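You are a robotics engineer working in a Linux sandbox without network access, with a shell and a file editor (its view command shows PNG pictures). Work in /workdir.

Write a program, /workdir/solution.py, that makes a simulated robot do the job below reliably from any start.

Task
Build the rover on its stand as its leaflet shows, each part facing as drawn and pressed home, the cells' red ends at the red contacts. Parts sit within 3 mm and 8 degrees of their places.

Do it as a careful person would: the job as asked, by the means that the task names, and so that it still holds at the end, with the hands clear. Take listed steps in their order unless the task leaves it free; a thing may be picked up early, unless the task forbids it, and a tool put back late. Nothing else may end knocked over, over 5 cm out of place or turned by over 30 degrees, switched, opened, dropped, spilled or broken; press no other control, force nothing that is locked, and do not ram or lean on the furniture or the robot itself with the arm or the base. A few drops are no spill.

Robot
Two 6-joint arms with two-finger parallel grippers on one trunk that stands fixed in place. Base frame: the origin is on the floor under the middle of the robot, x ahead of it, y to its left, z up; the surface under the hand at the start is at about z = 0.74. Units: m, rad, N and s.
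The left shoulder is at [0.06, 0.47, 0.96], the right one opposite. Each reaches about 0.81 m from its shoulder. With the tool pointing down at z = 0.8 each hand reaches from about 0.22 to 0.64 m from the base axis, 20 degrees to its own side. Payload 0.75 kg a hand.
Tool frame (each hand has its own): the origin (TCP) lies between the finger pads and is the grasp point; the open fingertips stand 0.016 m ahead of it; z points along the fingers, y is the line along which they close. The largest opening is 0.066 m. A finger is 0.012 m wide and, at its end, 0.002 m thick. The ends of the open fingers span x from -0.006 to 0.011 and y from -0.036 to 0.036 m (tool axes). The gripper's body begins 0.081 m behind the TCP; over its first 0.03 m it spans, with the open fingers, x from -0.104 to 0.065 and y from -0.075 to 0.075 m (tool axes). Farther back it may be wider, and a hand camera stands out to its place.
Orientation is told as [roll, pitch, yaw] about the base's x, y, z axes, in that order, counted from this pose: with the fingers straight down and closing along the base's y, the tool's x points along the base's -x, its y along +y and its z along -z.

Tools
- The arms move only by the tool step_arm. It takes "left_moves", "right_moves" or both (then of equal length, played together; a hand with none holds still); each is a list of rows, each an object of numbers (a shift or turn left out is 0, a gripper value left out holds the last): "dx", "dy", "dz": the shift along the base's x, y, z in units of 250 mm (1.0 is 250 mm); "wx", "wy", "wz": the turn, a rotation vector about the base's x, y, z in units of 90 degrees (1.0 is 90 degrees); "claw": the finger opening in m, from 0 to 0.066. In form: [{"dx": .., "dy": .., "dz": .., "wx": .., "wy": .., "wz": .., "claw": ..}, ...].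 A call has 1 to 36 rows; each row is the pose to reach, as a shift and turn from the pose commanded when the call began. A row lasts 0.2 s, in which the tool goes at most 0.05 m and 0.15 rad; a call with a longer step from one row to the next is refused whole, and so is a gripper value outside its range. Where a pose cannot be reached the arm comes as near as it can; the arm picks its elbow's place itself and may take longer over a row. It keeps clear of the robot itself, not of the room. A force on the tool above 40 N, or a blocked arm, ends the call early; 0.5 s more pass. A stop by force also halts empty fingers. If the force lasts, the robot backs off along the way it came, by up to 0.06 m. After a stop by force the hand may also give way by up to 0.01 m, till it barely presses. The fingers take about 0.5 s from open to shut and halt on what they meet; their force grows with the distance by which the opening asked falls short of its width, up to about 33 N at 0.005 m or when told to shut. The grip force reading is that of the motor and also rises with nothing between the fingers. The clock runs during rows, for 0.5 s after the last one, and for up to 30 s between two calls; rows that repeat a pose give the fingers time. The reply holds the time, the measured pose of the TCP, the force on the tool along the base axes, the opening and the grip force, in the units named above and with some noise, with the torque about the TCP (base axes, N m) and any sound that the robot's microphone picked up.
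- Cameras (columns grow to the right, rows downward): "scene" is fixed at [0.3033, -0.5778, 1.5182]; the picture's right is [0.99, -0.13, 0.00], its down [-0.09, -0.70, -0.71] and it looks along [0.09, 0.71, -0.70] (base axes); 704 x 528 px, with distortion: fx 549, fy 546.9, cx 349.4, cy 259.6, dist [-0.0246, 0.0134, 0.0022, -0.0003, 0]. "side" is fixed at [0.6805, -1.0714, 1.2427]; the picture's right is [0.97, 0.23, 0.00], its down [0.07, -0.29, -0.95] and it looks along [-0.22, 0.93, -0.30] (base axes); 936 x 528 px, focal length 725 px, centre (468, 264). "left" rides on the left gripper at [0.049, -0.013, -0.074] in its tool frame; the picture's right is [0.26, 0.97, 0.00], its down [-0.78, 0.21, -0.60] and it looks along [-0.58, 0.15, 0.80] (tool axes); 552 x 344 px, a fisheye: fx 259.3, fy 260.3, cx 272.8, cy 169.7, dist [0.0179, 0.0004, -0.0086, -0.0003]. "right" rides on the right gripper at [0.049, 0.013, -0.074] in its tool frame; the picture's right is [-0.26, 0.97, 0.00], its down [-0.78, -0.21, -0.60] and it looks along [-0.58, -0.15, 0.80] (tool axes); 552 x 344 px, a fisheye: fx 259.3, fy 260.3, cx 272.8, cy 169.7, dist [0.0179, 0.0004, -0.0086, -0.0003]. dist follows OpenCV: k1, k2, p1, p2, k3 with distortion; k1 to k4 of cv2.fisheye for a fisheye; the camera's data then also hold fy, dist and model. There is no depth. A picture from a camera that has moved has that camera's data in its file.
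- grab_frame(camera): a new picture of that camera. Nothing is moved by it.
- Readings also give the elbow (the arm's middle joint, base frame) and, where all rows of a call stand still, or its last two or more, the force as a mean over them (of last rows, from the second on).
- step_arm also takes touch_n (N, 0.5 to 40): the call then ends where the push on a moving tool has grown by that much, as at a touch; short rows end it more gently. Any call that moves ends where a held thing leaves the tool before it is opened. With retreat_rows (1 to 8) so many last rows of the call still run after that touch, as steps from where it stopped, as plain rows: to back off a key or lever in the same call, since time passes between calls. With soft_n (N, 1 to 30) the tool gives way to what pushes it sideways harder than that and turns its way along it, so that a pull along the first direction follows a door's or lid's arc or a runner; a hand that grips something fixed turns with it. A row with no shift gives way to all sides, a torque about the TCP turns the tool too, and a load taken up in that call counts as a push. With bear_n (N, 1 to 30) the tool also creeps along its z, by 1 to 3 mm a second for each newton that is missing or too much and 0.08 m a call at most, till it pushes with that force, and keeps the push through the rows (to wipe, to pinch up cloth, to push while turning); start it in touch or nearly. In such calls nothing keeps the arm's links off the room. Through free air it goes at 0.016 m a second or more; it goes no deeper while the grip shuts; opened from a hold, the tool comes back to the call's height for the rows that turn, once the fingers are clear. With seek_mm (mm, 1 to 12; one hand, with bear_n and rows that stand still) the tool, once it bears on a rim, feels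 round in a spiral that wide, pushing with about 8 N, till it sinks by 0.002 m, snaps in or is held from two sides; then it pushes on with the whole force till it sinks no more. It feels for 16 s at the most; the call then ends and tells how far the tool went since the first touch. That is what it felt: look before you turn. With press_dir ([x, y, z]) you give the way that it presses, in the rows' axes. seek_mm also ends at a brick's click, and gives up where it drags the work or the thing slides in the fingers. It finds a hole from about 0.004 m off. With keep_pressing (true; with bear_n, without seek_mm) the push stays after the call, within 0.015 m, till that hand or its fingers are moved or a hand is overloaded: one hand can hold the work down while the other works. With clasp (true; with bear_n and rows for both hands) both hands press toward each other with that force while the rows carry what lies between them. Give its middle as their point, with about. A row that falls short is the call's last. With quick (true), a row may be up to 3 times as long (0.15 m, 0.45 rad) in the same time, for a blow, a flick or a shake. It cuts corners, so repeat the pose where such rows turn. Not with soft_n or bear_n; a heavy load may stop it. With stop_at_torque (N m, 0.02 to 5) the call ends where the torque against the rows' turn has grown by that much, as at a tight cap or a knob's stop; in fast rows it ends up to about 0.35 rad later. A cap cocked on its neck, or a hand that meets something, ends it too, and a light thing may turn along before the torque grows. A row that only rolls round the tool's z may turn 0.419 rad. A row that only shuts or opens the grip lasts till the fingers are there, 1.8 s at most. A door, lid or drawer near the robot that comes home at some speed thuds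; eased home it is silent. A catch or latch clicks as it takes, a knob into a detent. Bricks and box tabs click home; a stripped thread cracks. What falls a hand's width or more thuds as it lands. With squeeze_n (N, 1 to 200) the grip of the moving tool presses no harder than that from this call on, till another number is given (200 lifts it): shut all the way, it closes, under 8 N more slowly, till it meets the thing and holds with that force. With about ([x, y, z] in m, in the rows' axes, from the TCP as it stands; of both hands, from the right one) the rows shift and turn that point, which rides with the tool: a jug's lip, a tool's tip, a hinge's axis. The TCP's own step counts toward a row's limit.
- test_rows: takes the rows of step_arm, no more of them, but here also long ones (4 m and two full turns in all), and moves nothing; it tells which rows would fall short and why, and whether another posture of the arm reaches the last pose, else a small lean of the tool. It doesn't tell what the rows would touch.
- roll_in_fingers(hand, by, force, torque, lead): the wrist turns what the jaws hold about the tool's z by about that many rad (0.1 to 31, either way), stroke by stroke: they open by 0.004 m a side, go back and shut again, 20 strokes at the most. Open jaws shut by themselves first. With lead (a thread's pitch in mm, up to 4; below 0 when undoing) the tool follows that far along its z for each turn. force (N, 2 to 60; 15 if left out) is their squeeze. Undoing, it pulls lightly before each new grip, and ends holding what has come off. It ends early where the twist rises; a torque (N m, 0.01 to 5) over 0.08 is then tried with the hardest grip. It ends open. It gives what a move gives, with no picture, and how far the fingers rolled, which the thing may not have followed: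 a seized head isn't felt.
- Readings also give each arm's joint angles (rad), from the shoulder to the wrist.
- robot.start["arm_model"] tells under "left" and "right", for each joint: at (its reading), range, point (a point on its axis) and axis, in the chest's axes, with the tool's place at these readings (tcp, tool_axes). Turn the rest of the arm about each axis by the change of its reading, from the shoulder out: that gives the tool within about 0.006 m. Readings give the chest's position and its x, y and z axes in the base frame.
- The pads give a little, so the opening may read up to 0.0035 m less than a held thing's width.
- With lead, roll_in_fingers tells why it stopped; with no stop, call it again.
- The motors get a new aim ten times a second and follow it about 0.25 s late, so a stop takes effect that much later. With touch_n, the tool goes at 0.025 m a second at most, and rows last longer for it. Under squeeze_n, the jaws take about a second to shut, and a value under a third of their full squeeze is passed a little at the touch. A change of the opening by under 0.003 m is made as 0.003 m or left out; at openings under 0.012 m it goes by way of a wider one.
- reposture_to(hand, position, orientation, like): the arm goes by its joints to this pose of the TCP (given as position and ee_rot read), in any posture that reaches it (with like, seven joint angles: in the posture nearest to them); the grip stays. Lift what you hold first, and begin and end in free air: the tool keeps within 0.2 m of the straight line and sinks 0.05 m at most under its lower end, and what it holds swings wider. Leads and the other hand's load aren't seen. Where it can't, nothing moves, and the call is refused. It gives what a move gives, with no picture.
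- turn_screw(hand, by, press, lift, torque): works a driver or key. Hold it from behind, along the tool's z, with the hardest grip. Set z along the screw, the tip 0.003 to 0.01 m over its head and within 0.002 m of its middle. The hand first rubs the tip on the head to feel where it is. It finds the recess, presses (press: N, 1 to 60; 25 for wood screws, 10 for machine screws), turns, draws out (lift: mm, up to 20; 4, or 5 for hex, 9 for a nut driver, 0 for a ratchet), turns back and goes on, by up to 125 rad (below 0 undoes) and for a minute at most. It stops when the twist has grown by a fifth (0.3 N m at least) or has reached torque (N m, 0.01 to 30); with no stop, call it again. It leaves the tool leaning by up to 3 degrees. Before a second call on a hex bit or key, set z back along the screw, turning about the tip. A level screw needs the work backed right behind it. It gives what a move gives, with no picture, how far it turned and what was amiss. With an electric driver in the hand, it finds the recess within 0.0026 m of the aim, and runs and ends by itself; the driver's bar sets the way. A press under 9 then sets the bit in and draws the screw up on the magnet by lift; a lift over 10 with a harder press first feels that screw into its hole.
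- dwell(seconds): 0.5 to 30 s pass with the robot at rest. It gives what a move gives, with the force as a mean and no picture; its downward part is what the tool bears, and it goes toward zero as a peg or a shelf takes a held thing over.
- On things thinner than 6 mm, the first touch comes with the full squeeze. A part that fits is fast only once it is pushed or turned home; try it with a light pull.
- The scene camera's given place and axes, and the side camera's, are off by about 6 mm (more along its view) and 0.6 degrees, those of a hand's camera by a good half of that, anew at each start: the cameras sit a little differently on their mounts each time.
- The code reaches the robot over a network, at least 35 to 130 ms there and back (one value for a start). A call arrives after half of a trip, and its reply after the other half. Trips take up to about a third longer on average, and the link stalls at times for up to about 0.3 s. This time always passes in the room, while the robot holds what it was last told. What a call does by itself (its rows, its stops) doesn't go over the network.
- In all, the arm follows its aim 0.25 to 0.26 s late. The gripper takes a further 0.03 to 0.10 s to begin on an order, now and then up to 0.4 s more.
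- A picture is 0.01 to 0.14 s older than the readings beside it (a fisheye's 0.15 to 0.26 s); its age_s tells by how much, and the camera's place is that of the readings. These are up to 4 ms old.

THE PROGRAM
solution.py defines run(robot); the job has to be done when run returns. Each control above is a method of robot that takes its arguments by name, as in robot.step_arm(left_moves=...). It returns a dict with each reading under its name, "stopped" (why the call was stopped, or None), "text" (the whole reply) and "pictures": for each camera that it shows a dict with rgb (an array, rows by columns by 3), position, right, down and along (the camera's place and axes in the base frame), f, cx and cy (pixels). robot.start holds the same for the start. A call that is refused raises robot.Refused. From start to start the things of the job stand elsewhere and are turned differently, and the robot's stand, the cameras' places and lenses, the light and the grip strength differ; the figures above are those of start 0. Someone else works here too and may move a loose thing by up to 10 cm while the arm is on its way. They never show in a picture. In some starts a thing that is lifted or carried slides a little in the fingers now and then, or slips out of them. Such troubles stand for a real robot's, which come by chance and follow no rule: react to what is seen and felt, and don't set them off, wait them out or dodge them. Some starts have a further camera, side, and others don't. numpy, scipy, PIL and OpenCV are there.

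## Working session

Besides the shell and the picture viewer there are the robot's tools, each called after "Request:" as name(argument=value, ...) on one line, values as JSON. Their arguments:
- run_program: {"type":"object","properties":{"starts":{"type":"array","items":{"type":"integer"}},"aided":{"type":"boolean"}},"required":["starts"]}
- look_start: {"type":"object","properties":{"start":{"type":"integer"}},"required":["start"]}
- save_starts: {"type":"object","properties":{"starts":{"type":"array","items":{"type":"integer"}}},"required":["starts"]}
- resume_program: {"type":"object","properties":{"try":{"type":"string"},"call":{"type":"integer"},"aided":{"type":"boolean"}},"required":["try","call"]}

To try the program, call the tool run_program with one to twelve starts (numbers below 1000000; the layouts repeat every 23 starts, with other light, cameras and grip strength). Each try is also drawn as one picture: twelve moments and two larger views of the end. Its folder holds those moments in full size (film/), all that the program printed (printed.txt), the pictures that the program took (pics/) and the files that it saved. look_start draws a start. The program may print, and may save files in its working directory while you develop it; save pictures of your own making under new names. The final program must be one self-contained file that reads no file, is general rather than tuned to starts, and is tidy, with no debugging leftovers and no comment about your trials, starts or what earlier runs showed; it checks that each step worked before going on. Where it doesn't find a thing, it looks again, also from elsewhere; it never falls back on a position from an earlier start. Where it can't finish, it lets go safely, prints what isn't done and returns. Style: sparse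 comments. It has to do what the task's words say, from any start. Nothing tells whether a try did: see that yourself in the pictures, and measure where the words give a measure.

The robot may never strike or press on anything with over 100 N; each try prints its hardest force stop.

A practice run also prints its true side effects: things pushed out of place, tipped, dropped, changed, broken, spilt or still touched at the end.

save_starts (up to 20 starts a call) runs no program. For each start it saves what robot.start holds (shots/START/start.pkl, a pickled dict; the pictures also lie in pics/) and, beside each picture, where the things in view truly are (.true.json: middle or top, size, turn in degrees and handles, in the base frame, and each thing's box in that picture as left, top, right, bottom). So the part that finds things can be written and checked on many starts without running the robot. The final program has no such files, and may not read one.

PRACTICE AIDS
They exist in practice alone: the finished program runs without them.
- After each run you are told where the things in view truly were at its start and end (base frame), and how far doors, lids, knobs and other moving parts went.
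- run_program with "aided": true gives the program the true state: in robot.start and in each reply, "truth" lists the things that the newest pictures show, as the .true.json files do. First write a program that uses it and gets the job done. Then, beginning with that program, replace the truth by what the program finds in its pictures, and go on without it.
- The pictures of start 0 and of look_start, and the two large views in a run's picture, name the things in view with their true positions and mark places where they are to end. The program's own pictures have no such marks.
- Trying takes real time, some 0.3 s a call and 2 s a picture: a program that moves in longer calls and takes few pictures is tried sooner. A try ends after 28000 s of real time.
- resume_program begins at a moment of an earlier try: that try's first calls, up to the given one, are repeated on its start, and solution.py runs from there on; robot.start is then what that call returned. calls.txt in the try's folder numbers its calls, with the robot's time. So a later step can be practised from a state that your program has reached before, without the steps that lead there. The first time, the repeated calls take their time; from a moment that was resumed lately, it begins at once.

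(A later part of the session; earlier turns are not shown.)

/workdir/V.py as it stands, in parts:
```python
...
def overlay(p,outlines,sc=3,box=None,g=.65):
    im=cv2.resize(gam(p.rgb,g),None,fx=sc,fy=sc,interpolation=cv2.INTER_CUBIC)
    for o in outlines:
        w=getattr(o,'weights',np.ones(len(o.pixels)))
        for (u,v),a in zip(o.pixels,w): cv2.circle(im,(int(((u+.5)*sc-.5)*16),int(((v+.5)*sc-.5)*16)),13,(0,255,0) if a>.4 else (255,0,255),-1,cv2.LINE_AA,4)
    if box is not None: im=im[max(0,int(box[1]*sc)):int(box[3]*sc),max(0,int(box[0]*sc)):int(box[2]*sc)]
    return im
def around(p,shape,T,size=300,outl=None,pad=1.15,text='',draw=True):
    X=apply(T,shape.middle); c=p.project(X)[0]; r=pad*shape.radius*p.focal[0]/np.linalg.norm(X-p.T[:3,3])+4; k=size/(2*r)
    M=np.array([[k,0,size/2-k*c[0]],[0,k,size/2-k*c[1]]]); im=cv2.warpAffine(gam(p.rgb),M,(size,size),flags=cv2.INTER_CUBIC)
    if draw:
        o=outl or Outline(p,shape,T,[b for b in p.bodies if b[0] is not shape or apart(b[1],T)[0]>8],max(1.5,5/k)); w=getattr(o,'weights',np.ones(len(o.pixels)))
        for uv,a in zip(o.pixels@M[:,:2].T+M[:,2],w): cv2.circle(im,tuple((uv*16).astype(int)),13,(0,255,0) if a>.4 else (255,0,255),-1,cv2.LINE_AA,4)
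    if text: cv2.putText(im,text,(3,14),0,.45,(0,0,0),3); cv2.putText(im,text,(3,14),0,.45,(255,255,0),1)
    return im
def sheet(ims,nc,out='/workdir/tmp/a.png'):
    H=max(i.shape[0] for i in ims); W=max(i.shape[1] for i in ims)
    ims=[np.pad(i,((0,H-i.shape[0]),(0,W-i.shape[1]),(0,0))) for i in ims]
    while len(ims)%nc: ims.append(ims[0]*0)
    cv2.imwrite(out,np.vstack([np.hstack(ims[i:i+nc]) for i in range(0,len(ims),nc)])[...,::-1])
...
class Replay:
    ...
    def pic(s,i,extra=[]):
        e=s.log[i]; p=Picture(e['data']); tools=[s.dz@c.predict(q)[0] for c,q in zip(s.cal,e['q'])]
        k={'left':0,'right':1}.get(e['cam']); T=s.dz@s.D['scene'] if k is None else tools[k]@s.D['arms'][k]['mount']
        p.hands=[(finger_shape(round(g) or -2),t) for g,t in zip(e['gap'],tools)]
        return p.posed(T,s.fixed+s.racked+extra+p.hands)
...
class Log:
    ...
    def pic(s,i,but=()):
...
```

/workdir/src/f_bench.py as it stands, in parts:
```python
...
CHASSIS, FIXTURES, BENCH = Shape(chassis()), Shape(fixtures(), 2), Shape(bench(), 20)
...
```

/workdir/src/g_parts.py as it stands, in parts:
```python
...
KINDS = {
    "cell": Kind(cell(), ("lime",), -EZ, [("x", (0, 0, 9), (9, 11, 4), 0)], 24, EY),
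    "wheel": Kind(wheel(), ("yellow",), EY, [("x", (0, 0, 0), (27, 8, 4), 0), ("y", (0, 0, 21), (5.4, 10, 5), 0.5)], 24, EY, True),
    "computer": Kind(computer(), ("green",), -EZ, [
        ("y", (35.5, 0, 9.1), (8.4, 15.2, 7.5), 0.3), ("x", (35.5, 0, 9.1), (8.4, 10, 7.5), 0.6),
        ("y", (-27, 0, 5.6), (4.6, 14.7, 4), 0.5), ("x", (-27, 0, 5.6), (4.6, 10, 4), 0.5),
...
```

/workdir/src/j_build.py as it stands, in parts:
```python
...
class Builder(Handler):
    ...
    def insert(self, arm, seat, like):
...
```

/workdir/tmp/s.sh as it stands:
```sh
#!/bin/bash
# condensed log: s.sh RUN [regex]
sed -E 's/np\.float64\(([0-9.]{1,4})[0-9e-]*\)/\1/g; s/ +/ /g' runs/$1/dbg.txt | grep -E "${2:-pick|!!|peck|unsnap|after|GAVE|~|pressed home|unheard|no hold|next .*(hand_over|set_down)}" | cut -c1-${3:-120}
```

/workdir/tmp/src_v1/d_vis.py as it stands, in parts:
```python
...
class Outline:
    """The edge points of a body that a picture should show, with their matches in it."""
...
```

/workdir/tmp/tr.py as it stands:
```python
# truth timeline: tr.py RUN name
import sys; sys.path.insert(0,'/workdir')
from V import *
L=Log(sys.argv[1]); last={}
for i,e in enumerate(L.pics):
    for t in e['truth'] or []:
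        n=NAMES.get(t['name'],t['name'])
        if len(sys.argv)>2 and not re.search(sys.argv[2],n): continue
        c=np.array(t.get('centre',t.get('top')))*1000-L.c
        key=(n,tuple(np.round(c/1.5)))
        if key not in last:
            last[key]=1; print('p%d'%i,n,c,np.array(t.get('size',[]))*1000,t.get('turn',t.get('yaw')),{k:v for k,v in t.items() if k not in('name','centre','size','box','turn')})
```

View /workdir/runs/014_start6/film.png

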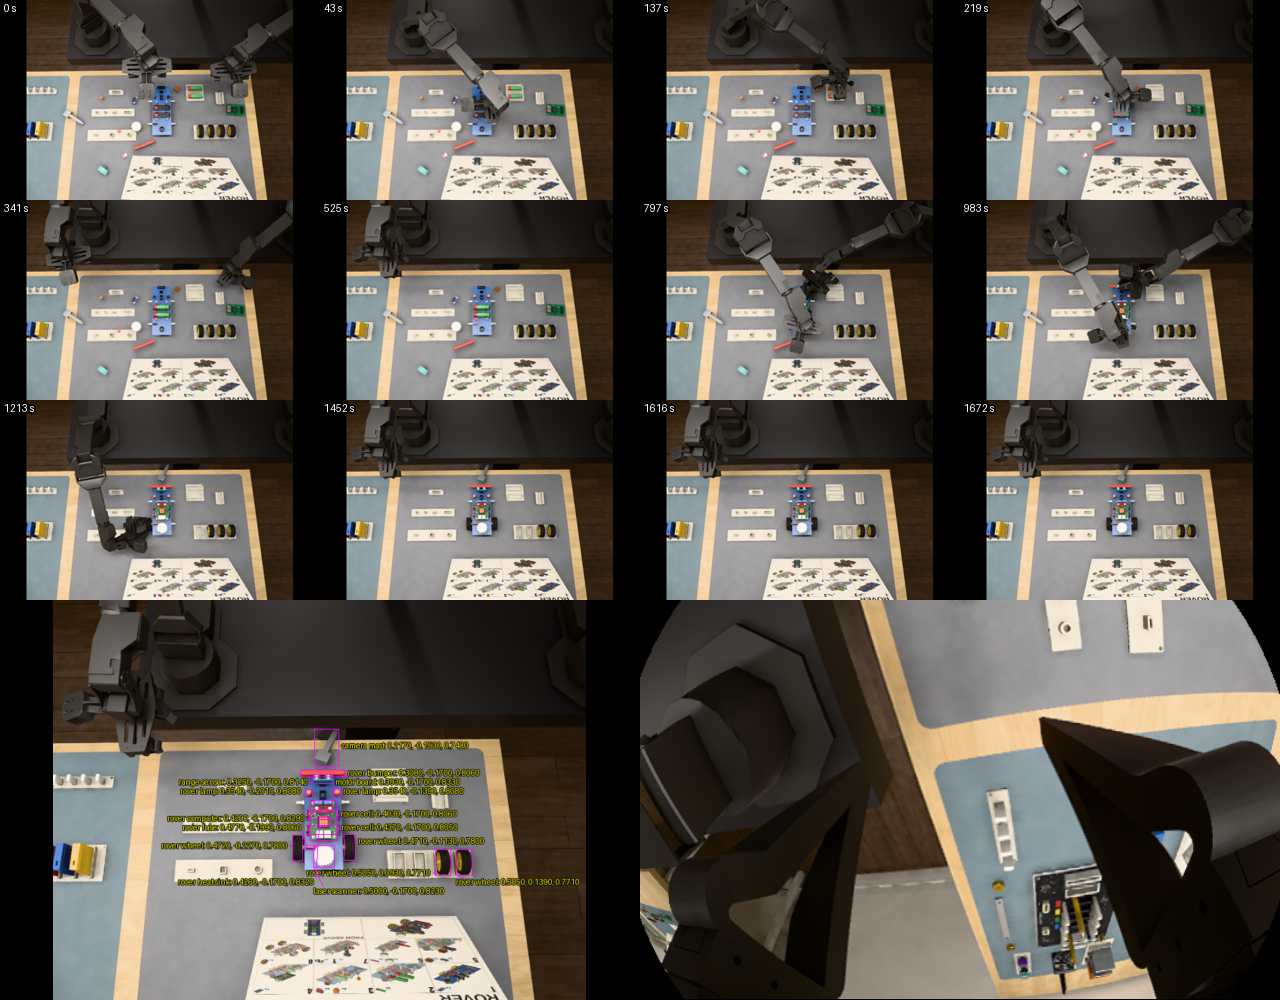

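```bash
cd /workdir && cat > tmp/ms.py <<'E'
# sheet of match overlays: ms.py RUN first last
import sys,glob,cv2,numpy as np
fs=[f for f in sorted(glob.glob(f'/workdir/runs/{sys.argv[1]}/m/*.jpg')) if int(sys.argv[2])<=int(f.split('/')[-1][:3])<=int(sys.argv[3])]
ims=[cv2.imread(f) for f in fs][:24]; nc=6 if len(ims)>8 else 4
while len(ims)%nc: ims.append(ims[0]*0)
cv2.imwrite('/workdir/tmp/a.png',np.vstack([np.hstack(ims[i:i+nc]) for i in range(0,len(ims),nc)]))
E
cat > tmp/ps.py <<'E'
# sheet of whole pictures with the believed outlines: ps.py RUN i j k ...
import sys; sys.path.insert(0,'/workdir')
from V import *
L=Log(sys.argv[1]); ims=[]
for i in map(int,sys.argv[2:]):
    p=L.pic(i); outl=[Outline(p,s,T,[b for b in p.bodies if b[1] is not T],3) for s,T in p.bodies if s is CHASSIS or any(s is k.shape for k in KINDS.values())]
    im=overlay(p,[o for o in outl if len(o.pixels)],1.4 if p.rgb.shape[1]<600 else 1.1); cv2.putText(im,'p%d'%i,(3,14),0,.5,(255,255,0),1); ims.append(im)
sheet(ims,2)
E
OMP_NUM_THREADS=1 python tmp/ps.py 014_start6 151 152 153 161; tmp/s.sh 014_start6 "." | awk '$1>1010 && $1<1150' | cut -c1-130 | grep -v "  feel\| press "; grep -E "^1(0[789]|1[0-4])" runs/014_start6/sight.txt
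```

```text
1017 c695 p143 examine mast [1.1 0.8 0.8] [0.83] (8.53, 3.10)
1017 c695 p143 pick mast right total 6.6 value 6.6 sweeps 1 (0, 0) 13.2 [-1. 0. 0.] [ 0. 0. 55.5]
1030 c705 p144 closed mast [-0.2 0.6] gap 12.9 of 13.2 32.7
1032 c707 p145 grip mast 0.89 gap 12.9 [-0.4 -1.8 -1.4 1.2 -0.1 0.3]
1032 c707 p145 next mast right [('insert', inf), ('hand_over', 11.6), ('set_down', 6.2)]
1044 c711 p146 grip mast 0.63 gap 12.9 [ 0.7 0.6 -1.4 -0.8 1.5 -0.4]
1057 c721 p148 examine mast [1. 0.8 0.8] [0.78] (2.86, 0.0)
1057 c721 p148 pick mast right total 1.2 value 0.7 sweeps 0 (0, 0) 34.0 [-0.5 0. -0.9] [-2. 0. 88.]
1074 c732 p149 closed mast [-0.7 -0.2] gap 33.1 of 34.0 32.7
1076 c734 p150 grip mast 0.54 gap 33.1 [-0.8 0.1 0.9 -0.8 1.7 1.9]
1076 c734 p150 next mast right [('insert', 0.7)]
1082 c736 p151 grip mast 0.40 gap 33.1 [-0.9 -0.1 -0.1 -0.9 3.9 -0.4]
1082 c736 p151 no hold
1084 c738 p152 grip mast 0.34 gap 33.1 [ 0.1 0.2 -0.6 1.6 0.1 1.7]
1084 c738 p152 peck mast 0 [0. 0. 0.]
1092 c746 p152 feel [-0.3 0. 7.3] push 4.9 [-0.6 -0.4 4.2]
1101 c756 p152 eased [-9.1 -2.3 -1.4] push -0.2 [ 0.7 0.7 -0.9]
1101 c757 p153 slid 0.2
1101 c757 p153 grip mast 0.38 gap 33.1 [ 0.1 -0. 0.7 -0.6 -1.4 -1.3]
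1101 c757 p153 unsnapped mast [-8.7 -1.1 5.4 0.5 0.4 1.2]
1104 c758 p153 !! the mast doesn't go in
1104 c759 p154 grip mast 0.37 gap 33.1 [-0.8 -0. 1. -0.8 -0.3 -0.5]
1104 c759 p154 next mast right [('insert', 1.0)]
1105 c761 p155 grip mast 0.39 gap 33.1 [ 0.7 0. -1.7 -0.5 0.1 0.5]
1105 c761 p155 no hold
1107 c763 p156 grip mast 0.42 gap 33.1 [-0.4 -0. 0.3 0.6 -0.5 -1.5]
1107 c763 p156 peck mast 0 [0. 0. 0.]
1111 c767 p156 feel [-1.1 -0.9 6.1] push 4.0 [-1. -1.4 4.6]
1123 c779 p156 eased [-4.3 1.9 -1.1] push 1.7 [-0.6 -0.5 2.3]
1123 c780 p157 slid 0.3
1123 c780 p157 grip mast 0.51 gap 33.1 [-1.9 -0.2 1.3 0.4 -6.9 -0.2]
1123 c780 p157 unsnapped mast [ 1.8 0.7 3.8 -0.2 -6.1 0.5]
1125 c781 p157 !! the mast doesn't go in
1125 c782 p158 grip mast 0.49 gap 33.1 [-0. -0.1 -0.5 -0.9 -0.4 -0.4]
1125 c782 p158 next mast right [('insert', 0.7)]
1127 c784 p159 grip mast 0.63 gap 33.1 [-0.5 -0. -1.3 0.5 -1.4 0. ]
1127 c784 p159 no hold
1129 c786 p160 grip mast 0.56 gap 33.1 [-0.3 0.1 -0.8 -0.4 -0.8 0.1]
1129 c786 p160 peck mast 0 [0. 0. 0.]
1137 c794 p160 feel [1.8 1. 6. ] push 9.4 [1.6 0.6 9.8]
1147 c805 p160 eased [-1.8 0.4 -0.1] push 2.4 [0.4 0.3 2.8]
1147 c806 p161 slid 0.4
1147 c806 p161 grip mast 0.49 gap 33.1 [ 0. 0.1 0.3 -0.4 -0.1 -0.3]
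1147 c806 p161 unsnapped mast [-0.2 1.9 5.7 0.5 0.2 -0.3]
1147 c807 p161 ~ None heard: thud
1076 p150 right doubt 1.7 jolted 0 step [0. 0. 0. 0. 0. 0.] n 0 w 0.00
1082 p151 right doubt 1.9 jolted 0 step [ 0.  -0.3 -0.1 -0.   0.   0.1] n 63 w 0.52
1084 p152 right doubt 1.4 jolted 0 step [-0.1 -0.3 -0.  -0.   0.   0. ] n 65 w 0.53
1101 p153 right doubt 1.3 jolted 1 step [ 0.1 -0.2  0.1 -0.   0.   0.2] n 80 w 0.56
1104 p154 right doubt 1.2 jolted 0 step [ 0.3  0.1  0.3  0.  -0.1  0.1] n 71 w 0.56
1105 p155 right doubt 1.2 jolted 0 step [ 0.2 -0.5 -0.1 -0.1  0.   0.1] n 65 w 0.50
1107 p156 right doubt 1.1 jolted 0 step [-0.4 -0.1 -0.1 -0.   0.1  0. ] n 67 w 0.54
1123 p157 right doubt 1.1 jolted 1 step [0.2 0.2 0.1 0.  0.1 0.1] n 71 w 0.57
1125 p158 right doubt 1.1 jolted 0 step [-0.3  0.3  0.   0.   0.  -0. ] n 62 w 0.56
1127 p159 right doubt 1.4 jolted 0 step [ 0.3 -0.1 -0.  -0.  -0.  -0.1] n 62 w 0.55
1129 p160 right doubt 1.2 jolted 0 step [ 0.3 -0.2  0.1 -0.  -0.  -0.1] n 70 w 0.56
1147 p161 right doubt 1.1 jolted 1 step [ 0.4  0.1 -0.   0.   0.  -0. ] n 70 w 0.55
```

View /workdir/tmp/a.png

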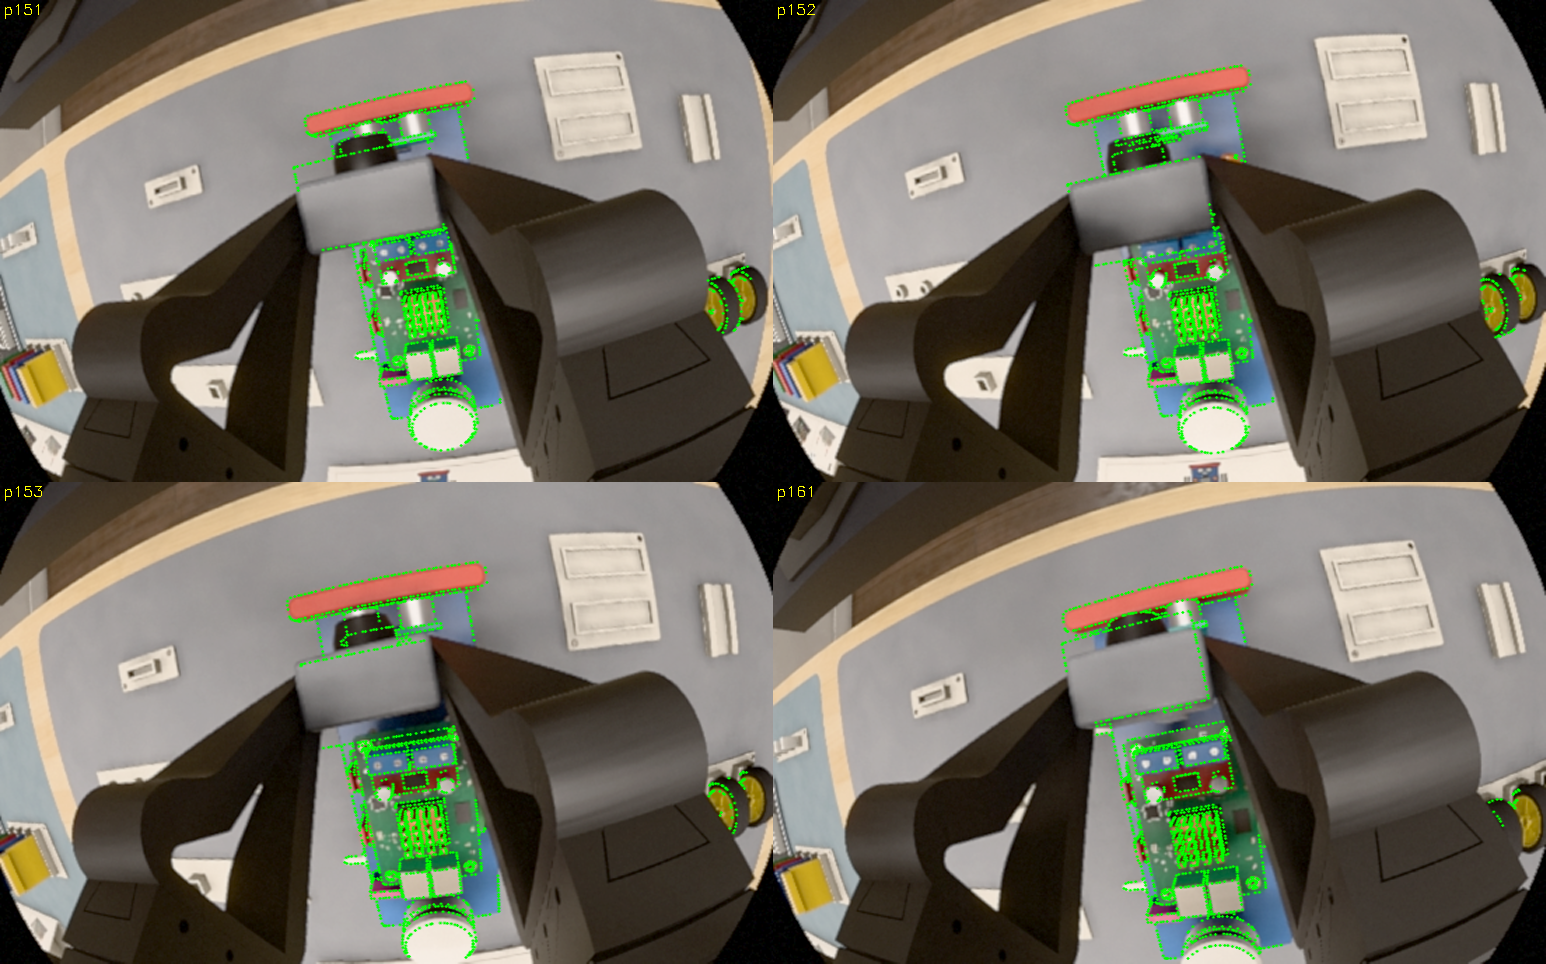

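```bash
cd /workdir && OMP_NUM_THREADS=1 python tmp/ps.py 014_start6 168 169 175 183; tmp/s.sh 014_start6 "." | awk '$1>1160 && $1<1420' | cut -c1-130 | grep -v "examine\|next"; grep -E "^1(1[6-9]|[23]|4[01])" runs/014_start6/sight.txt
```

```text
1163 c814 p164 pick wheel right total 1.5 value 0.9 sweeps 0 (0, 0) 54.0 [ 0. 0.7 -0.7] [0. 5. 0.]
1185 c827 p165 closed wheel [1.9 1.5] gap 53.6 of 54.0 33.6
1187 c829 p166 grip wheel 1.55 gap 53.6 [ 0.1 0.6 -1. 0.6 -0.8 0.5]
1192 c831 p167 grip wheel 1.56 gap 53.6 [-1. 0.4 -0.2 -1.8 -4.1 -0.7]
1194 c833 p168 grip wheel 1.54 gap 53.6 [ 1. -0.4 0.4 1.1 4.6 1.1]
1194 c833 p168 peck wheel 0 [0. 0. 0.]
1205 c844 p168 feel [ 0.4 -5.7 0.2] push 5.0 [-8.2 -6.8 3.1]
1205 c844 p168 press [0. 0. 0.] push 5.0 [-8.2 -6.8 3.1] 0
1206 c845 p168 press [ 0.1 0.2 -0.1] push 4.9 [-6.9 -6.7 4.5] 0
1207 c846 p168 press [-0. 0.3 0.1] push 6.7 [-6.1 -8.5 4.6] 0
1208 c847 p168 press [-0. 0.6 0.1] push 7.7 [-8.3 -9.5 3.7] 0
1209 c848 p168 press [0.1 0.8 0.1] push 10.0 [ -7.2 -11.8 3. ] 0
1210 c849 p168 press [0.3 1.2 0.1] push 11.0 [ -7.1 -12.8 3.5] 0
1211 c850 p168 press [0.2 1.3 0.3] push 12.3 [-11.3 -14.1 3. ] 0
1212 c851 p168 press [0.3 1.6 0.4] push 12.4 [ -6.8 -14.2 2.5] 0
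1213 c852 p168 press [0.3 1.9 0.4] push 15.6 [ -8. -17.4 0.5] 0
1214 c853 p168 press [0.3 2. 0.4] push 16.2 [ -8.3 -18. 2.2] 0
1214 c854 p168 ~ None heard: snap
1215 c854 p168 press [0. 2.5 0.2] push 17.1 [-10.6 -18.9 1.3] 1
1221 c861 p168 eased [-0.4 1.8 0.1] push 1.6 [-4.1 -3.4 2.7]
1224 c864 p169 slid -0.2
1224 c864 p169 after wheel True 1.60 [ 0.8 -5.1 1.6 -3.4 1.5 2.2]
1236 c869 p171 pick wheel right total 1.3 value 0.9 sweeps 0 (0, 0) 54.0 [ 0.2 0.7 -0.7] [0. 0. 0.]
1257 c884 p172 closed wheel [-2.8 -0.4] gap 54.7 of 54.0 32.9
1259 c886 p173 grip wheel 1.56 gap 54.7 [-0.5 1. -0.3 -0.2 -4.6 -0.2]
1267 c889 p174 grip wheel 1.64 gap 54.7 [ 1.2 -0.4 0.2 1. 4.3 1.8]
1269 c891 p175 grip wheel 1.51 gap 54.7 [-1.8 -0. 1.9 -0.7 -1. -0.3]
1269 c891 p175 peck wheel 0 [0. 0. 0.]
1274 c895 p175 feel [ 0.7 -12.7 -0. ] push 3.6 [-1.9 -4.7 0.8]
1275 c896 p175 feel [ 0.5 -12.4 -0.1] push 2.9 [-1.8 -4. 0.8]
1276 c897 p175 feel [ 0.1 -12. 0. ] push 4.2 [-2.5 -5.3 1.7]
1280 c899 p175 feel [-0.2 -5.6 2.2] push -0.5 [-0.7 -0.6 -2.8]
1280 c899 p175 press [0. 0. 0.] push -0.5 [-0.7 -0.6 -2.8] 0
1280 c900 p175 press [-0.2 0.2 0.3] push -1.1 [ 0.6 0. -3.4] 0
1281 c901 p175 press [-0.2 0.4 0.5] push 0.9 [ 1.7 -2. -2.6] 0
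1282 c902 p175 press [-0.4 1.4 1.4] push -0.6 [ 0.5 -0.5 -4.4] 0
1283 c903 p175 press [-0.5 1.5 1.5] push 0.1 [ 0.5 -1.2 -3.9] 0
1284 c904 p175 press [-0.3 1.6 1.7] push 3.2 [ 0.4 -4.3 -3.2] 0
1285 c905 p175 press [-0.4 1.7 1.8] push 3.0 [-0.8 -4.1 -4.2] 0
1286 c906 p175 press [-0.5 2.1 3. ] push 4.2 [ 0. -5.3 -3.6] 0
1287 c907 p175 press [-0.4 2.6 3.3] push 4.9 [-1.2 -6. -4.3] 0
1288 c908 p175 press [-0.4 3. 3.8] push 7.3 [-0.3 -8.4 -5.1] 0
1289 c909 p175 press [-0.3 3.1 3.8] push 7.9 [-1.7 -9. -5.2] 0
1290 c910 p175 press [-0.4 3.1 3.9] push 9.4 [ -1.2 -10.5 -5.5] 0
1291 c911 p175 press [-0.3 3.2 4. ] push 10.8 [ -0.9 -11.9 -5.1] 0
1292 c912 p175 press [-0.6 3.3 4.3] push 12.6 [ -0.9 -13.7 -5.4] 0
1293 c913 p175 press [-0.6 3.3 4.3] push 14.1 [ -1. -15.2 -5. ] 0
1294 c914 p175 press [-0.6 3.4 4.8] push 14.8 [ -1.5 -15.9 -7. ] 0
1302 c923 p175 eased [-1.7 1.7 0.1] push 0.2 [ 1.6 -1.3 0.5]
1302 c924 p176 grip wheel 1.45 gap 54.7 [ 1.9 -0.2 -1. 0.7 6.8 1.4]
1302 c924 p176 unsnapped wheel [-1.6 -6. 1.7 -6. 0.5 -1.3]
1306 c927 p177 slid -0.9
1306 c927 p177 after wheel False 1.50 [-0.9 -6.9 1.7 -4. 2.2 -1.5]
1309 c928 p177 !! the left hand finds no way to press
1309 c928 p177 !! the left hand finds no way to press
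1309 c928 p177 !! the left hand finds no way to press
1309 c928 p177 !! the left hand finds no way to press
1309 c928 p177 !! the left hand finds no way to press
1309 c928 p177 !! the left hand finds no way to press
1309 c928 p177 !! the left hand finds no way to press
1309 c928 p177 GAVE UP wheel
1316 c932 p179 pick wheel right total 1.8 value 1.6 sweeps 0 (0, 0) 54.0 [ 0.2 0.5 -0.8] [ 0. 0. -0.]
1332 c943 p180 closed wheel [-0.3 0.2] gap 54.3 of 54.0 33.1
1333 c945 p181 grip wheel 0.82 gap 54.7 [ 0.6 -0.1 0.2 -0. -0.1 0.1]
1343 c948 p182 grip wheel 0.95 gap 54.7 [-0.2 0.1 0.1 -0.1 -0.2 0. ]
1345 c950 p183 grip wheel 0.96 gap 54.7 [-0. 0.1 0. 0.1 -0.1 -0. ]
1345 c950 p183 peck wheel 0 [0. 0. 0.]
1357 c962 p183 feel [-1. 13.2 -0.2] push 3.5 [1.9 6.9 1.2]
1358 c963 p183 feel [-1.1 13.2 -0.3] push 4.5 [1.5 7.9 0.6]
1359 c964 p183 feel [-1.2 13.1 -0.3] push 2.3 [1.3 5.7 0.8]
1363 c966 p183 feel [-2.2 12.9 -1.9] push 5.5 [1.6 8.9 0.8]
1366 c967 p183 feel [-3.2 12.9 -2.2] push 6.2 [2.2 9.6 0.2]
1366 c967 p183 feel [-3.2 12.9 -2.2] push 6.2 [2.2 9.6 0.2]
1370 c971 p184 grip wheel 0.99 gap 54.7 [ 0. -0. -0. 0.1 -0.1 0.1]
1370 c971 p184 peck wheel 1 [0. 0. 0.]
1378 c979 p184 feel [-0.5 13.8 1.4] push 4.0 [ 4.6 8.5 -1. ]
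1378 c980 p184 feel [-1.1 13.8 1.5] push 2.0 [ 2.9 6.5 -1.4]
1379 c981 p184 feel [-2.1 13.7 1.7] push 3.8 [ 2.9 8.3 -2.5]
1383 c983 p184 feel [-4.2 13.3 1.8] push 4.3 [ 1.8 8.8 -1.9]
1384 c984 p184 feel [-4.6 13.3 2.1] push 2.7 [ 2.1 7.2 -3.2]
1385 c985 p184 feel [-4.7 13.2 2.1] push 6.2 [ 4.1 10.7 -1.1]
1388 c986 p184 feel [-7.3 13.6 1.8] push 2.7 [ 0.3 7.2 -1. ]
1389 c987 p184 feel [-7.2 13.5 1.9] push 5.5 [ 1.4 10. -1.5]
1389 c987 p184 feel [-7.2 13.5 1.9] push 5.5 [ 1.4 10. -1.5]
1393 c991 p185 grip wheel 0.98 gap 54.7 [-0.1 -0.1 0. 0. -0.4 0. ]
1393 c991 p185 peck wheel 2 [0. 0. 0.]
1401 c999 p185 feel [-0.1 10.3 1.2] push 4.7 [ 8.7 9.7 -5.7]
1404 c1000 p185 feel [ 0.6 1.4 -0.4] push -3.3 [ 2.5 1.7 -2.8]
1404 c1000 p185 press [0. 0. 0.] push -3.3 [ 2.5 1.7 -2.8] 0
1405 c1001 p185 press [0.1 0.2 0.8] push -4.6 [ 2.2 0.4 -2.8] 0
1406 c1002 p185 press [-0. 0.1 0.9] push -0.9 [ 4.8 4.1 -4.1] 0
1406 c1003 p185 press [-0.1 -0.2 0.9] push 4.4 [ 6.3 9.4 -3.8] 0
1408 c1004 p185 press [-0.2 -0.4 0.9] push 5.0 [ 7.2 10. -4.6] 0
1408 c1005 p185 press [-0.4 -0.7 2.5] push 4.4 [ 6.6 9.4 -5.4] 0
1409 c1006 p185 press [-0.4 -0.8 2.6] push 10.7 [10.5 15.7 -5.8] 0
1410 c1007 p185 press [-0.5 -1.1 2.6] push 9.3 [10.4 14.3 -5.3] 0
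1410 c1008 p185 ~ None heard: snap
1411 c1008 p185 press [-0.2 -1.7 2.4] push 12.4 [11.8 17.4 -8.2] 1
1414 c1011 p185 eased [ 0.1 -1.4 2. ] push -0.3 [ 1.7 4.7 -0.7]
1417 c1014 p186 slid 0.5
1417 c1014 p186 after wheel True 1.07 [ 0.9 0.3 -0.1 0.3 -0.5 0.3]
1163 p164 left doubt 2.3 jolted 0 step [0. 0. 0. 0. 0. 0.] n 0 w 0.00
1175 p165 right doubt 1.7 jolted 0 step [0. 0. 0. 0. 0. 0.] n 0 w 0.00
1187 p166 right doubt 1.7 jolted 0 step [0. 0. 0. 0. 0. 0.] n 0 w 0.00
1192 p167 right doubt 1.9 jolted 0 step [ 1.   0.5 -0.6  0.   0.  -0.2] n 161 w 0.44
1194 p168 right doubt 1.2 jolted 0 step [-0.1 -0.   0.3  0.1 -0.   0. ] n 169 w 0.42
1224 p169 right doubt 1.1 jolted 1 step [-0.3 -0.4 -0.2  0.   0.   0.1] n 183 w 0.39
1232 p170 right doubt 2.0 jolted 0 step [0. 0. 0. 0. 0. 0.] n 0 w 0.00
1236 p171 right doubt 1.8 jolted 0 step [-0.4 -0.1 -0.4  0.   0.1 -0.1] n 33 w 0.69
1245 p172 right doubt 1.7 jolted 0 step [0. 0. 0. 0. 0. 0.] n 0 w 0.00
1259 p173 right doubt 1.8 jolted 0 step [0. 0. 0. 0. 0. 0.] n 0 w 0.00
1267 p174 right doubt 1.7 jolted 0 step [ 0.8 -0.1  0.3 -0.  -0.3  0.1] n 75 w 0.35
1269 p175 right doubt 1.2 jolted 0 step [-0.   0.   0.3  0.   0.   0. ] n 53 w 0.35
1302 p176 right doubt 1.2 jolted 1 step [-0.8  0.3  0.2  0.   0.   0.1] n 40 w 0.33
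1306 p177 right doubt 1.2 jolted 1 step [-1.1  0.2 -0.3  0.   0.2 -0.1] n 128 w 0.37
1312 p178 right doubt 1.3 jolted 0 step [ 0.5  0.3  0.   0.  -0.  -0.2] n 144 w 0.36
1316 p179 right doubt 1.7 jolted 0 step [ 0.4 -0.4 -0.  -0.  -0.  -0.1] n 150 w 0.33
1322 p180 right doubt 1.6 jolted 0 step [ 1.1 -0.4  0.   0.  -0.  -0.3] n 180 w 0.36
1333 p181 right doubt 1.0 jolted 0 step [ 0.3  0.6  0.6  0.  -0.2  0.3] n 32 w 0.05
1343 p182 right doubt 1.7 jolted 0 step [-0.5 -0.2 -0.3 -0.   0.3  0.1] n 46 w 0.35
1345 p183 right doubt 1.6 jolted 0 step [-0.2 -1.5  0.4 -0.4  0.5  0.3] n 64 w 0.27
1370 p184 right doubt 1.2 jolted 0 step [-0.2 -1.9  0.5 -0.5  0.6  0.4] n 74 w 0.33
1393 p185 right doubt 1.1 jolted 0 step [ 1.2  0.3  0.3  0.1 -0.2 -0. ] n 125 w 0.54
1417 p186 right doubt 1.1 jolted 1 step [ 0.3  0.6  0.1  0.1  0.  -0. ] n 143 w 0.40
```

View /workdir/tmp/a.png

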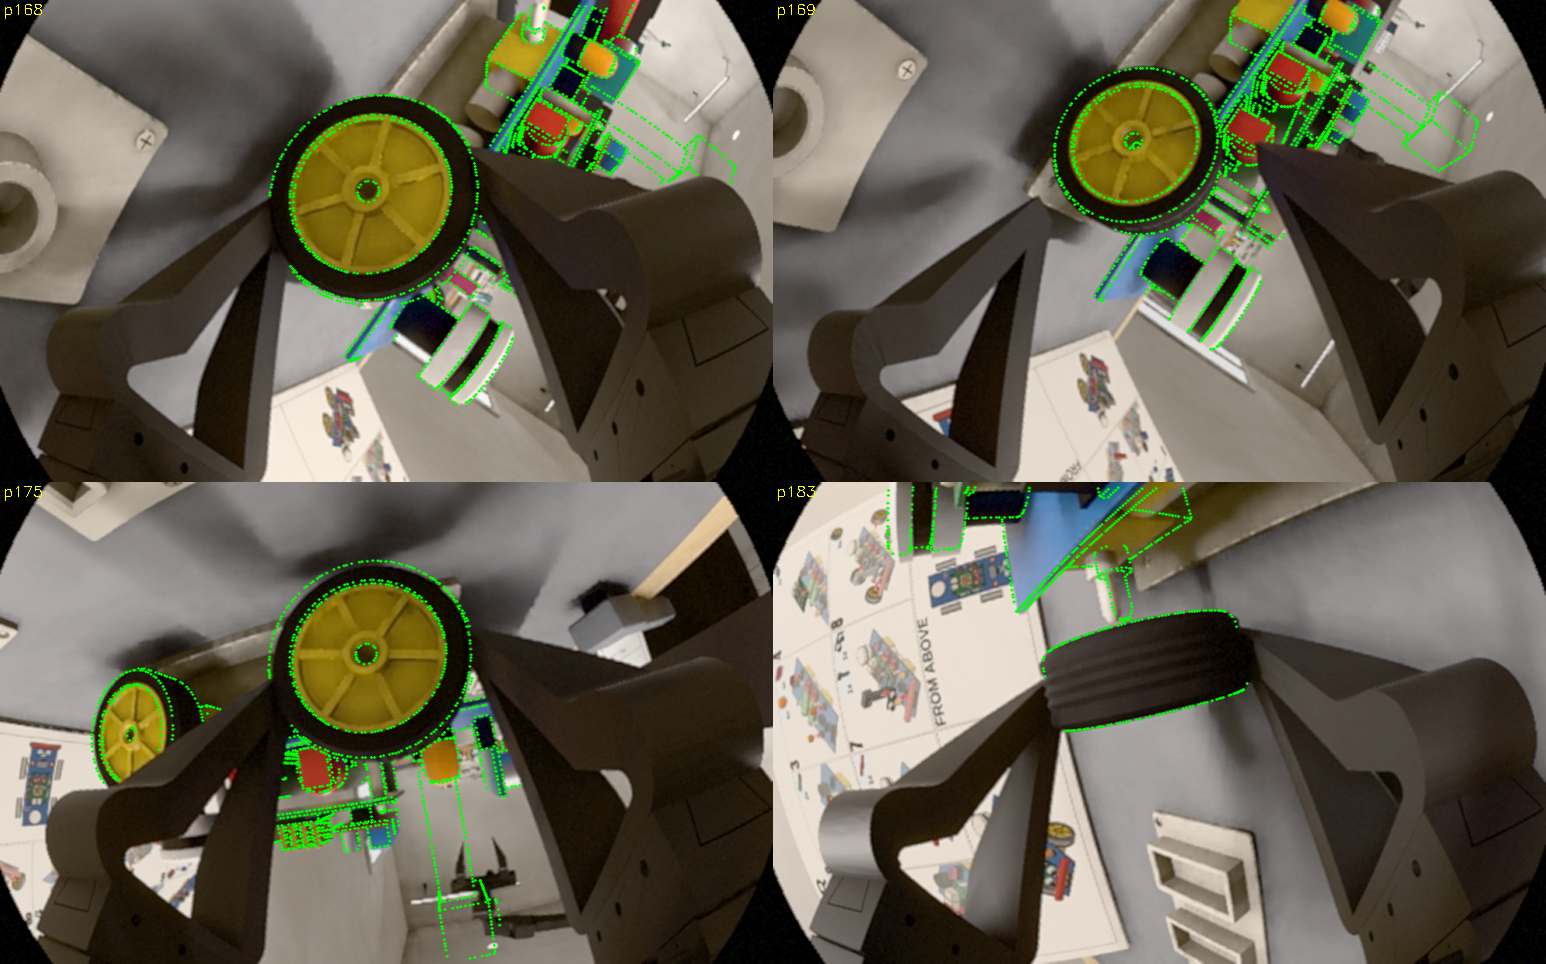

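```bash
cd /workdir && tmp/s.sh 014_start4 "." | awk '$1>398 && $1<430' | cut -c1-130; OMP_NUM_THREADS=1 python tmp/tr.py 014_start4 'fuse' | cut -c1-120 | sed -n 5,14p; tmp/s.sh 014_start13 "." | awk '$1>280 && $1<315' | cut -c1-130;  OMP_NUM_THREADS=1 python tmp/tr.py 014_start13 'fuse' | cut -c1-120 | sed -n 2,14p; OMP_NUM_THREADS=1 python - <<'E'
exec(open('/workdir/V.py').read())
ims=[]
for run,ps in (('014_start4',(65,66,67,68)),('014_start13',(44,45,46,47))):
    L=Log(run)
    for i in ps:
        p=L.pic(i); T=[m for m in L.matches if m['pic']==i][-1]['found']
        im=around(p,KINDS['fuse'].shape,T,380,outl=None,pad=2.6,text='%s p%d'%(run,i),draw=False); ims.append(im)
sheet(ims,4)
E
```

```text
 400 c230 p65 grip fuse 1.69 gap 17.9 [-0.4 -0.2 1.2 0.2 1.1 0.3]
 402 c232 p66 grip fuse 1.47 gap 17.9 [ 0. 0. 0.1 0.3 -1.2 0. ]
 402 c232 p66 peck fuse 0 [0. 0. 0.]
 409 c239 p66 feel [-0.2 0.2 -1.5] push 0.3 [-2.5 -1.9 0.9]
 409 c239 p66 press [0. 0. 0.] push 0.3 [-2.5 -1.9 0.9] 0
 410 c240 p66 press [ 0.2 0.1 -0.3] push 7.1 [-4. -3. 7.7] 0
 411 c241 p66 press [ 0.2 0.1 -0.4] push 10.4 [-1.6 -0.9 11. ] 0
 412 c242 p66 press [ 0.4 0.1 -0.5] push 16.8 [-4. -2.6 17.4] 0
 413 c243 p66 press [ 0.4 0.1 -0.7] push 19.8 [-3.6 -2.3 20.4] 0
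 414 c244 p66 press [-0.2 0.3 -1.8] push 23.3 [-0.3 0.1 23.9] 0
 415 c245 p66 press [-0.2 0.1 -2.1] push 23.2 [-1.5 -0.7 23.8] 0
 416 c246 p66 press [-0.2 -0.2 -2.7] push 24.9 [ 0.7 -0.3 25.5] 0
 417 c247 p66 press [-0.4 -0.6 -3.6] push 26.5 [ 0.5 0.4 27.1] 0
 418 c248 p66 press [-0.6 -0.8 -3.9] push 27.1 [ 0.8 1.7 27.7] 0
 423 c253 p66 eased [-0.9 -0.3 -3.1] push -0.3 [-1.8 -1.5 0.3]
 423 c254 p67 slid 1.0
 423 c254 p67 grip fuse 0.72 gap 17.9 [-2. -0.2 -1.2 -0.3 3.2 0.4]
 423 c254 p67 unsnapped fuse [-1.4 -0.1 -2.6 -0.3 3.4 -0.1]
 427 c257 p68 after fuse False -0.10 [-2.6 -0.9 -4. 0.1 2.5 -0.8]
p61 fuse [-78.  94.  34.] [19.  5. 20.] -116.0 {'yaw': -116.0, 'tilt': 90, 'foot_top_z': [0.771, 0.777]}
p62 fuse [-93. 225. 115.] [19.  5. 20.] 2.0 {'yaw': 2.0, 'tilt': 38, 'foot_top_z': [0.842, 0.868]}
p63 fuse [-94. 225. 115.] [19.  5. 20.] 2.0 {'yaw': 2.0, 'tilt': 38, 'foot_top_z': [0.842, 0.868]}
p64 fuse [-94. 226. 115.] [19.  5. 20.] 2.0 {'yaw': 2.0, 'tilt': 38, 'foot_top_z': [0.842, 0.868]}
p65 fuse [ 65. -29. 100.] [19.  5. 20.] -90.0 {'yaw': -90.0, 'tilt': 2, 'foot_top_z': [0.83, 0.85]}
p66 fuse [ 62. -28.  84.] [19.  5. 20.] -89.0 {'yaw': -89.0, 'tilt': 2, 'foot_top_z': [0.814, 0.834]}
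p67 fuse [ 61. -27.  66.] [19.  5. 20.] -89.0 {'yaw': -89.0, 'tilt': 2, 'foot_top_z': [0.796, 0.816]}
p68 fuse [ 56. -27.  63.] [19.  5. 20.] -92.0 {'yaw': -92.0, 'tilt': 30, 'foot_top_z': [0.793, 0.812]}
p70 fuse [ 55. -28.  63.] [19.  5. 20.] -102.0 {'yaw': -102.0, 'tilt': 30, 'foot_top_z': [0.793, 0.812]}
p76 fuse [ 56. -27.  93.] [19.  5. 20.] -102.0 {'yaw': -102.0, 'tilt': 29, 'foot_top_z': [0.823, 0.843]}
 288 c179 p44 grip fuse 1.72 gap 17.9 [-0.5 0.4 2.1 -0.4 -0.9 0.1]
 290 c181 p45 grip fuse 1.66 gap 17.9 [-0. 0.1 0.1 0.1 -0.3 -0.3]
 290 c181 p45 peck fuse 0 [0. 0. 0.]
 293 c184 p45 feel [-0. -0.5 4.6] push 5.1 [-4.5 5.3 5.2]
 296 c185 p45 feel [ 0.1 -0.5 4.4] push 7.3 [ 0.1 -0.6 7.4]
 300 c186 p45 feel [-0.5 2.7 -1.2] push 1.3 [-0.1 -1.3 1.4]
 300 c186 p45 press [0. 0. 0.] push 1.3 [-0.1 -1.3 1.4] 0
 300 c187 p45 press [0.1 0.1 0. ] push 5.8 [-1.1 0.7 5.9] 0
 302 c188 p45 press [ 0. -0. -0.2] push 11.3 [ 0.4 -2.8 11.4] 0
 302 c189 p45 press [ 0. -0.1 -0.2] push 15.2 [-0.8 -0.3 15.3] 0
 303 c190 p45 press [ 0.1 -0.1 -0.4] push 18.7 [ 0. -0.4 18.8] 0
 304 c191 p45 press [ 0.3 -0.3 -0.4] push 22.5 [ 1. -2.4 22.6] 0
 306 c192 p45 press [ 0.3 -0.4 -0.4] push 27.4 [-0.7 0.5 27.5] 0
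 306 c193 p45 press [ 0.4 -0.4 -0.5] push 30.8 [-2.4 1.4 30.9] 0
 310 c197 p45 eased [-0.7 -0.2 0.2] push -0.1 [-1.1 0.9 0. ]
 310 c198 p46 slid 0.4
 310 c198 p46 grip fuse 0.82 gap 17.7 [-0.3 -0.3 -0.2 -0.6 -1.2 1. ]
 310 c198 p46 unsnapped fuse [-1.1 2.3 -0.7 1.5 -1.1 -0.2]
 314 c201 p47 after fuse False -0.06 [-1.3 2.1 -1.2 1.3 -1.1 -0.2]
p35 fuse [-153.    1.   34.] [19.  5. 20.] 149.0 {'yaw': 149.0, 'tilt': 90, 'foot_top_z': [0.771, 0.776]}
p36 fuse [-171.   -8.   34.] [19.  5. 20.] -33.0 {'yaw': -33.0, 'tilt': 91, 'foot_top_z': [0.771, 0.777]}
p37 fuse [-171.  -10.    3.] [19.  5. 20.] -33.0 {'yaw': -33.0, 'tilt': 90, 'foot_top_z': [0.74, 0.745]}
p40 fuse [-170.   -8.   38.] [19.  5. 20.] -33.0 {'yaw': -33.0, 'tilt': 86, 'foot_top_z': [0.775, 0.781]}
p41 fuse [-147.  126.  142.] [19.  5. 20.] 178.0 {'yaw': 178.0, 'tilt': 44, 'foot_top_z': [0.87, 0.894]}
p43 fuse [-146.  127.  142.] [19.  5. 20.] 178.0 {'yaw': 178.0, 'tilt': 44, 'foot_top_z': [0.87, 0.894]}
p44 fuse [ 64. -29. 100.] [19.  5. 20.] -92.0 {'yaw': -92.0, 'tilt': 4, 'foot_top_z': [0.83, 0.85]}
p45 fuse [ 61. -30.  82.] [19.  5. 20.] -91.0 {'yaw': -91.0, 'tilt': 5, 'foot_top_z': [0.812, 0.832]}
p46 fuse [ 61. -27.  67.] [19.  5. 20.] -91.0 {'yaw': -91.0, 'tilt': 6, 'foot_top_z': [0.797, 0.818]}
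p47 fuse [ 57. -26.  63.] [19.  5. 20.] -91.0 {'yaw': -91.0, 'tilt': 30, 'foot_top_z': [0.793, 0.812]}
p49 fuse [ 56. -27.  63.] [19.  5. 20.] -91.0 {'yaw': -91.0, 'tilt': 30, 'foot_top_z': [0.793, 0.812]}
p57 fuse [ 57. -27.  94.] [19.  5. 20.] -94.0 {'yaw': -94.0, 'tilt': 29, 'foot_top_z': [0.823, 0.844]}
p58 fuse [ 65. -26. 100.] [19.  5. 20.] -89.0 {'yaw': -89.0, 'tilt': 5, 'foot_top_z': [0.829, 0.85]}
```

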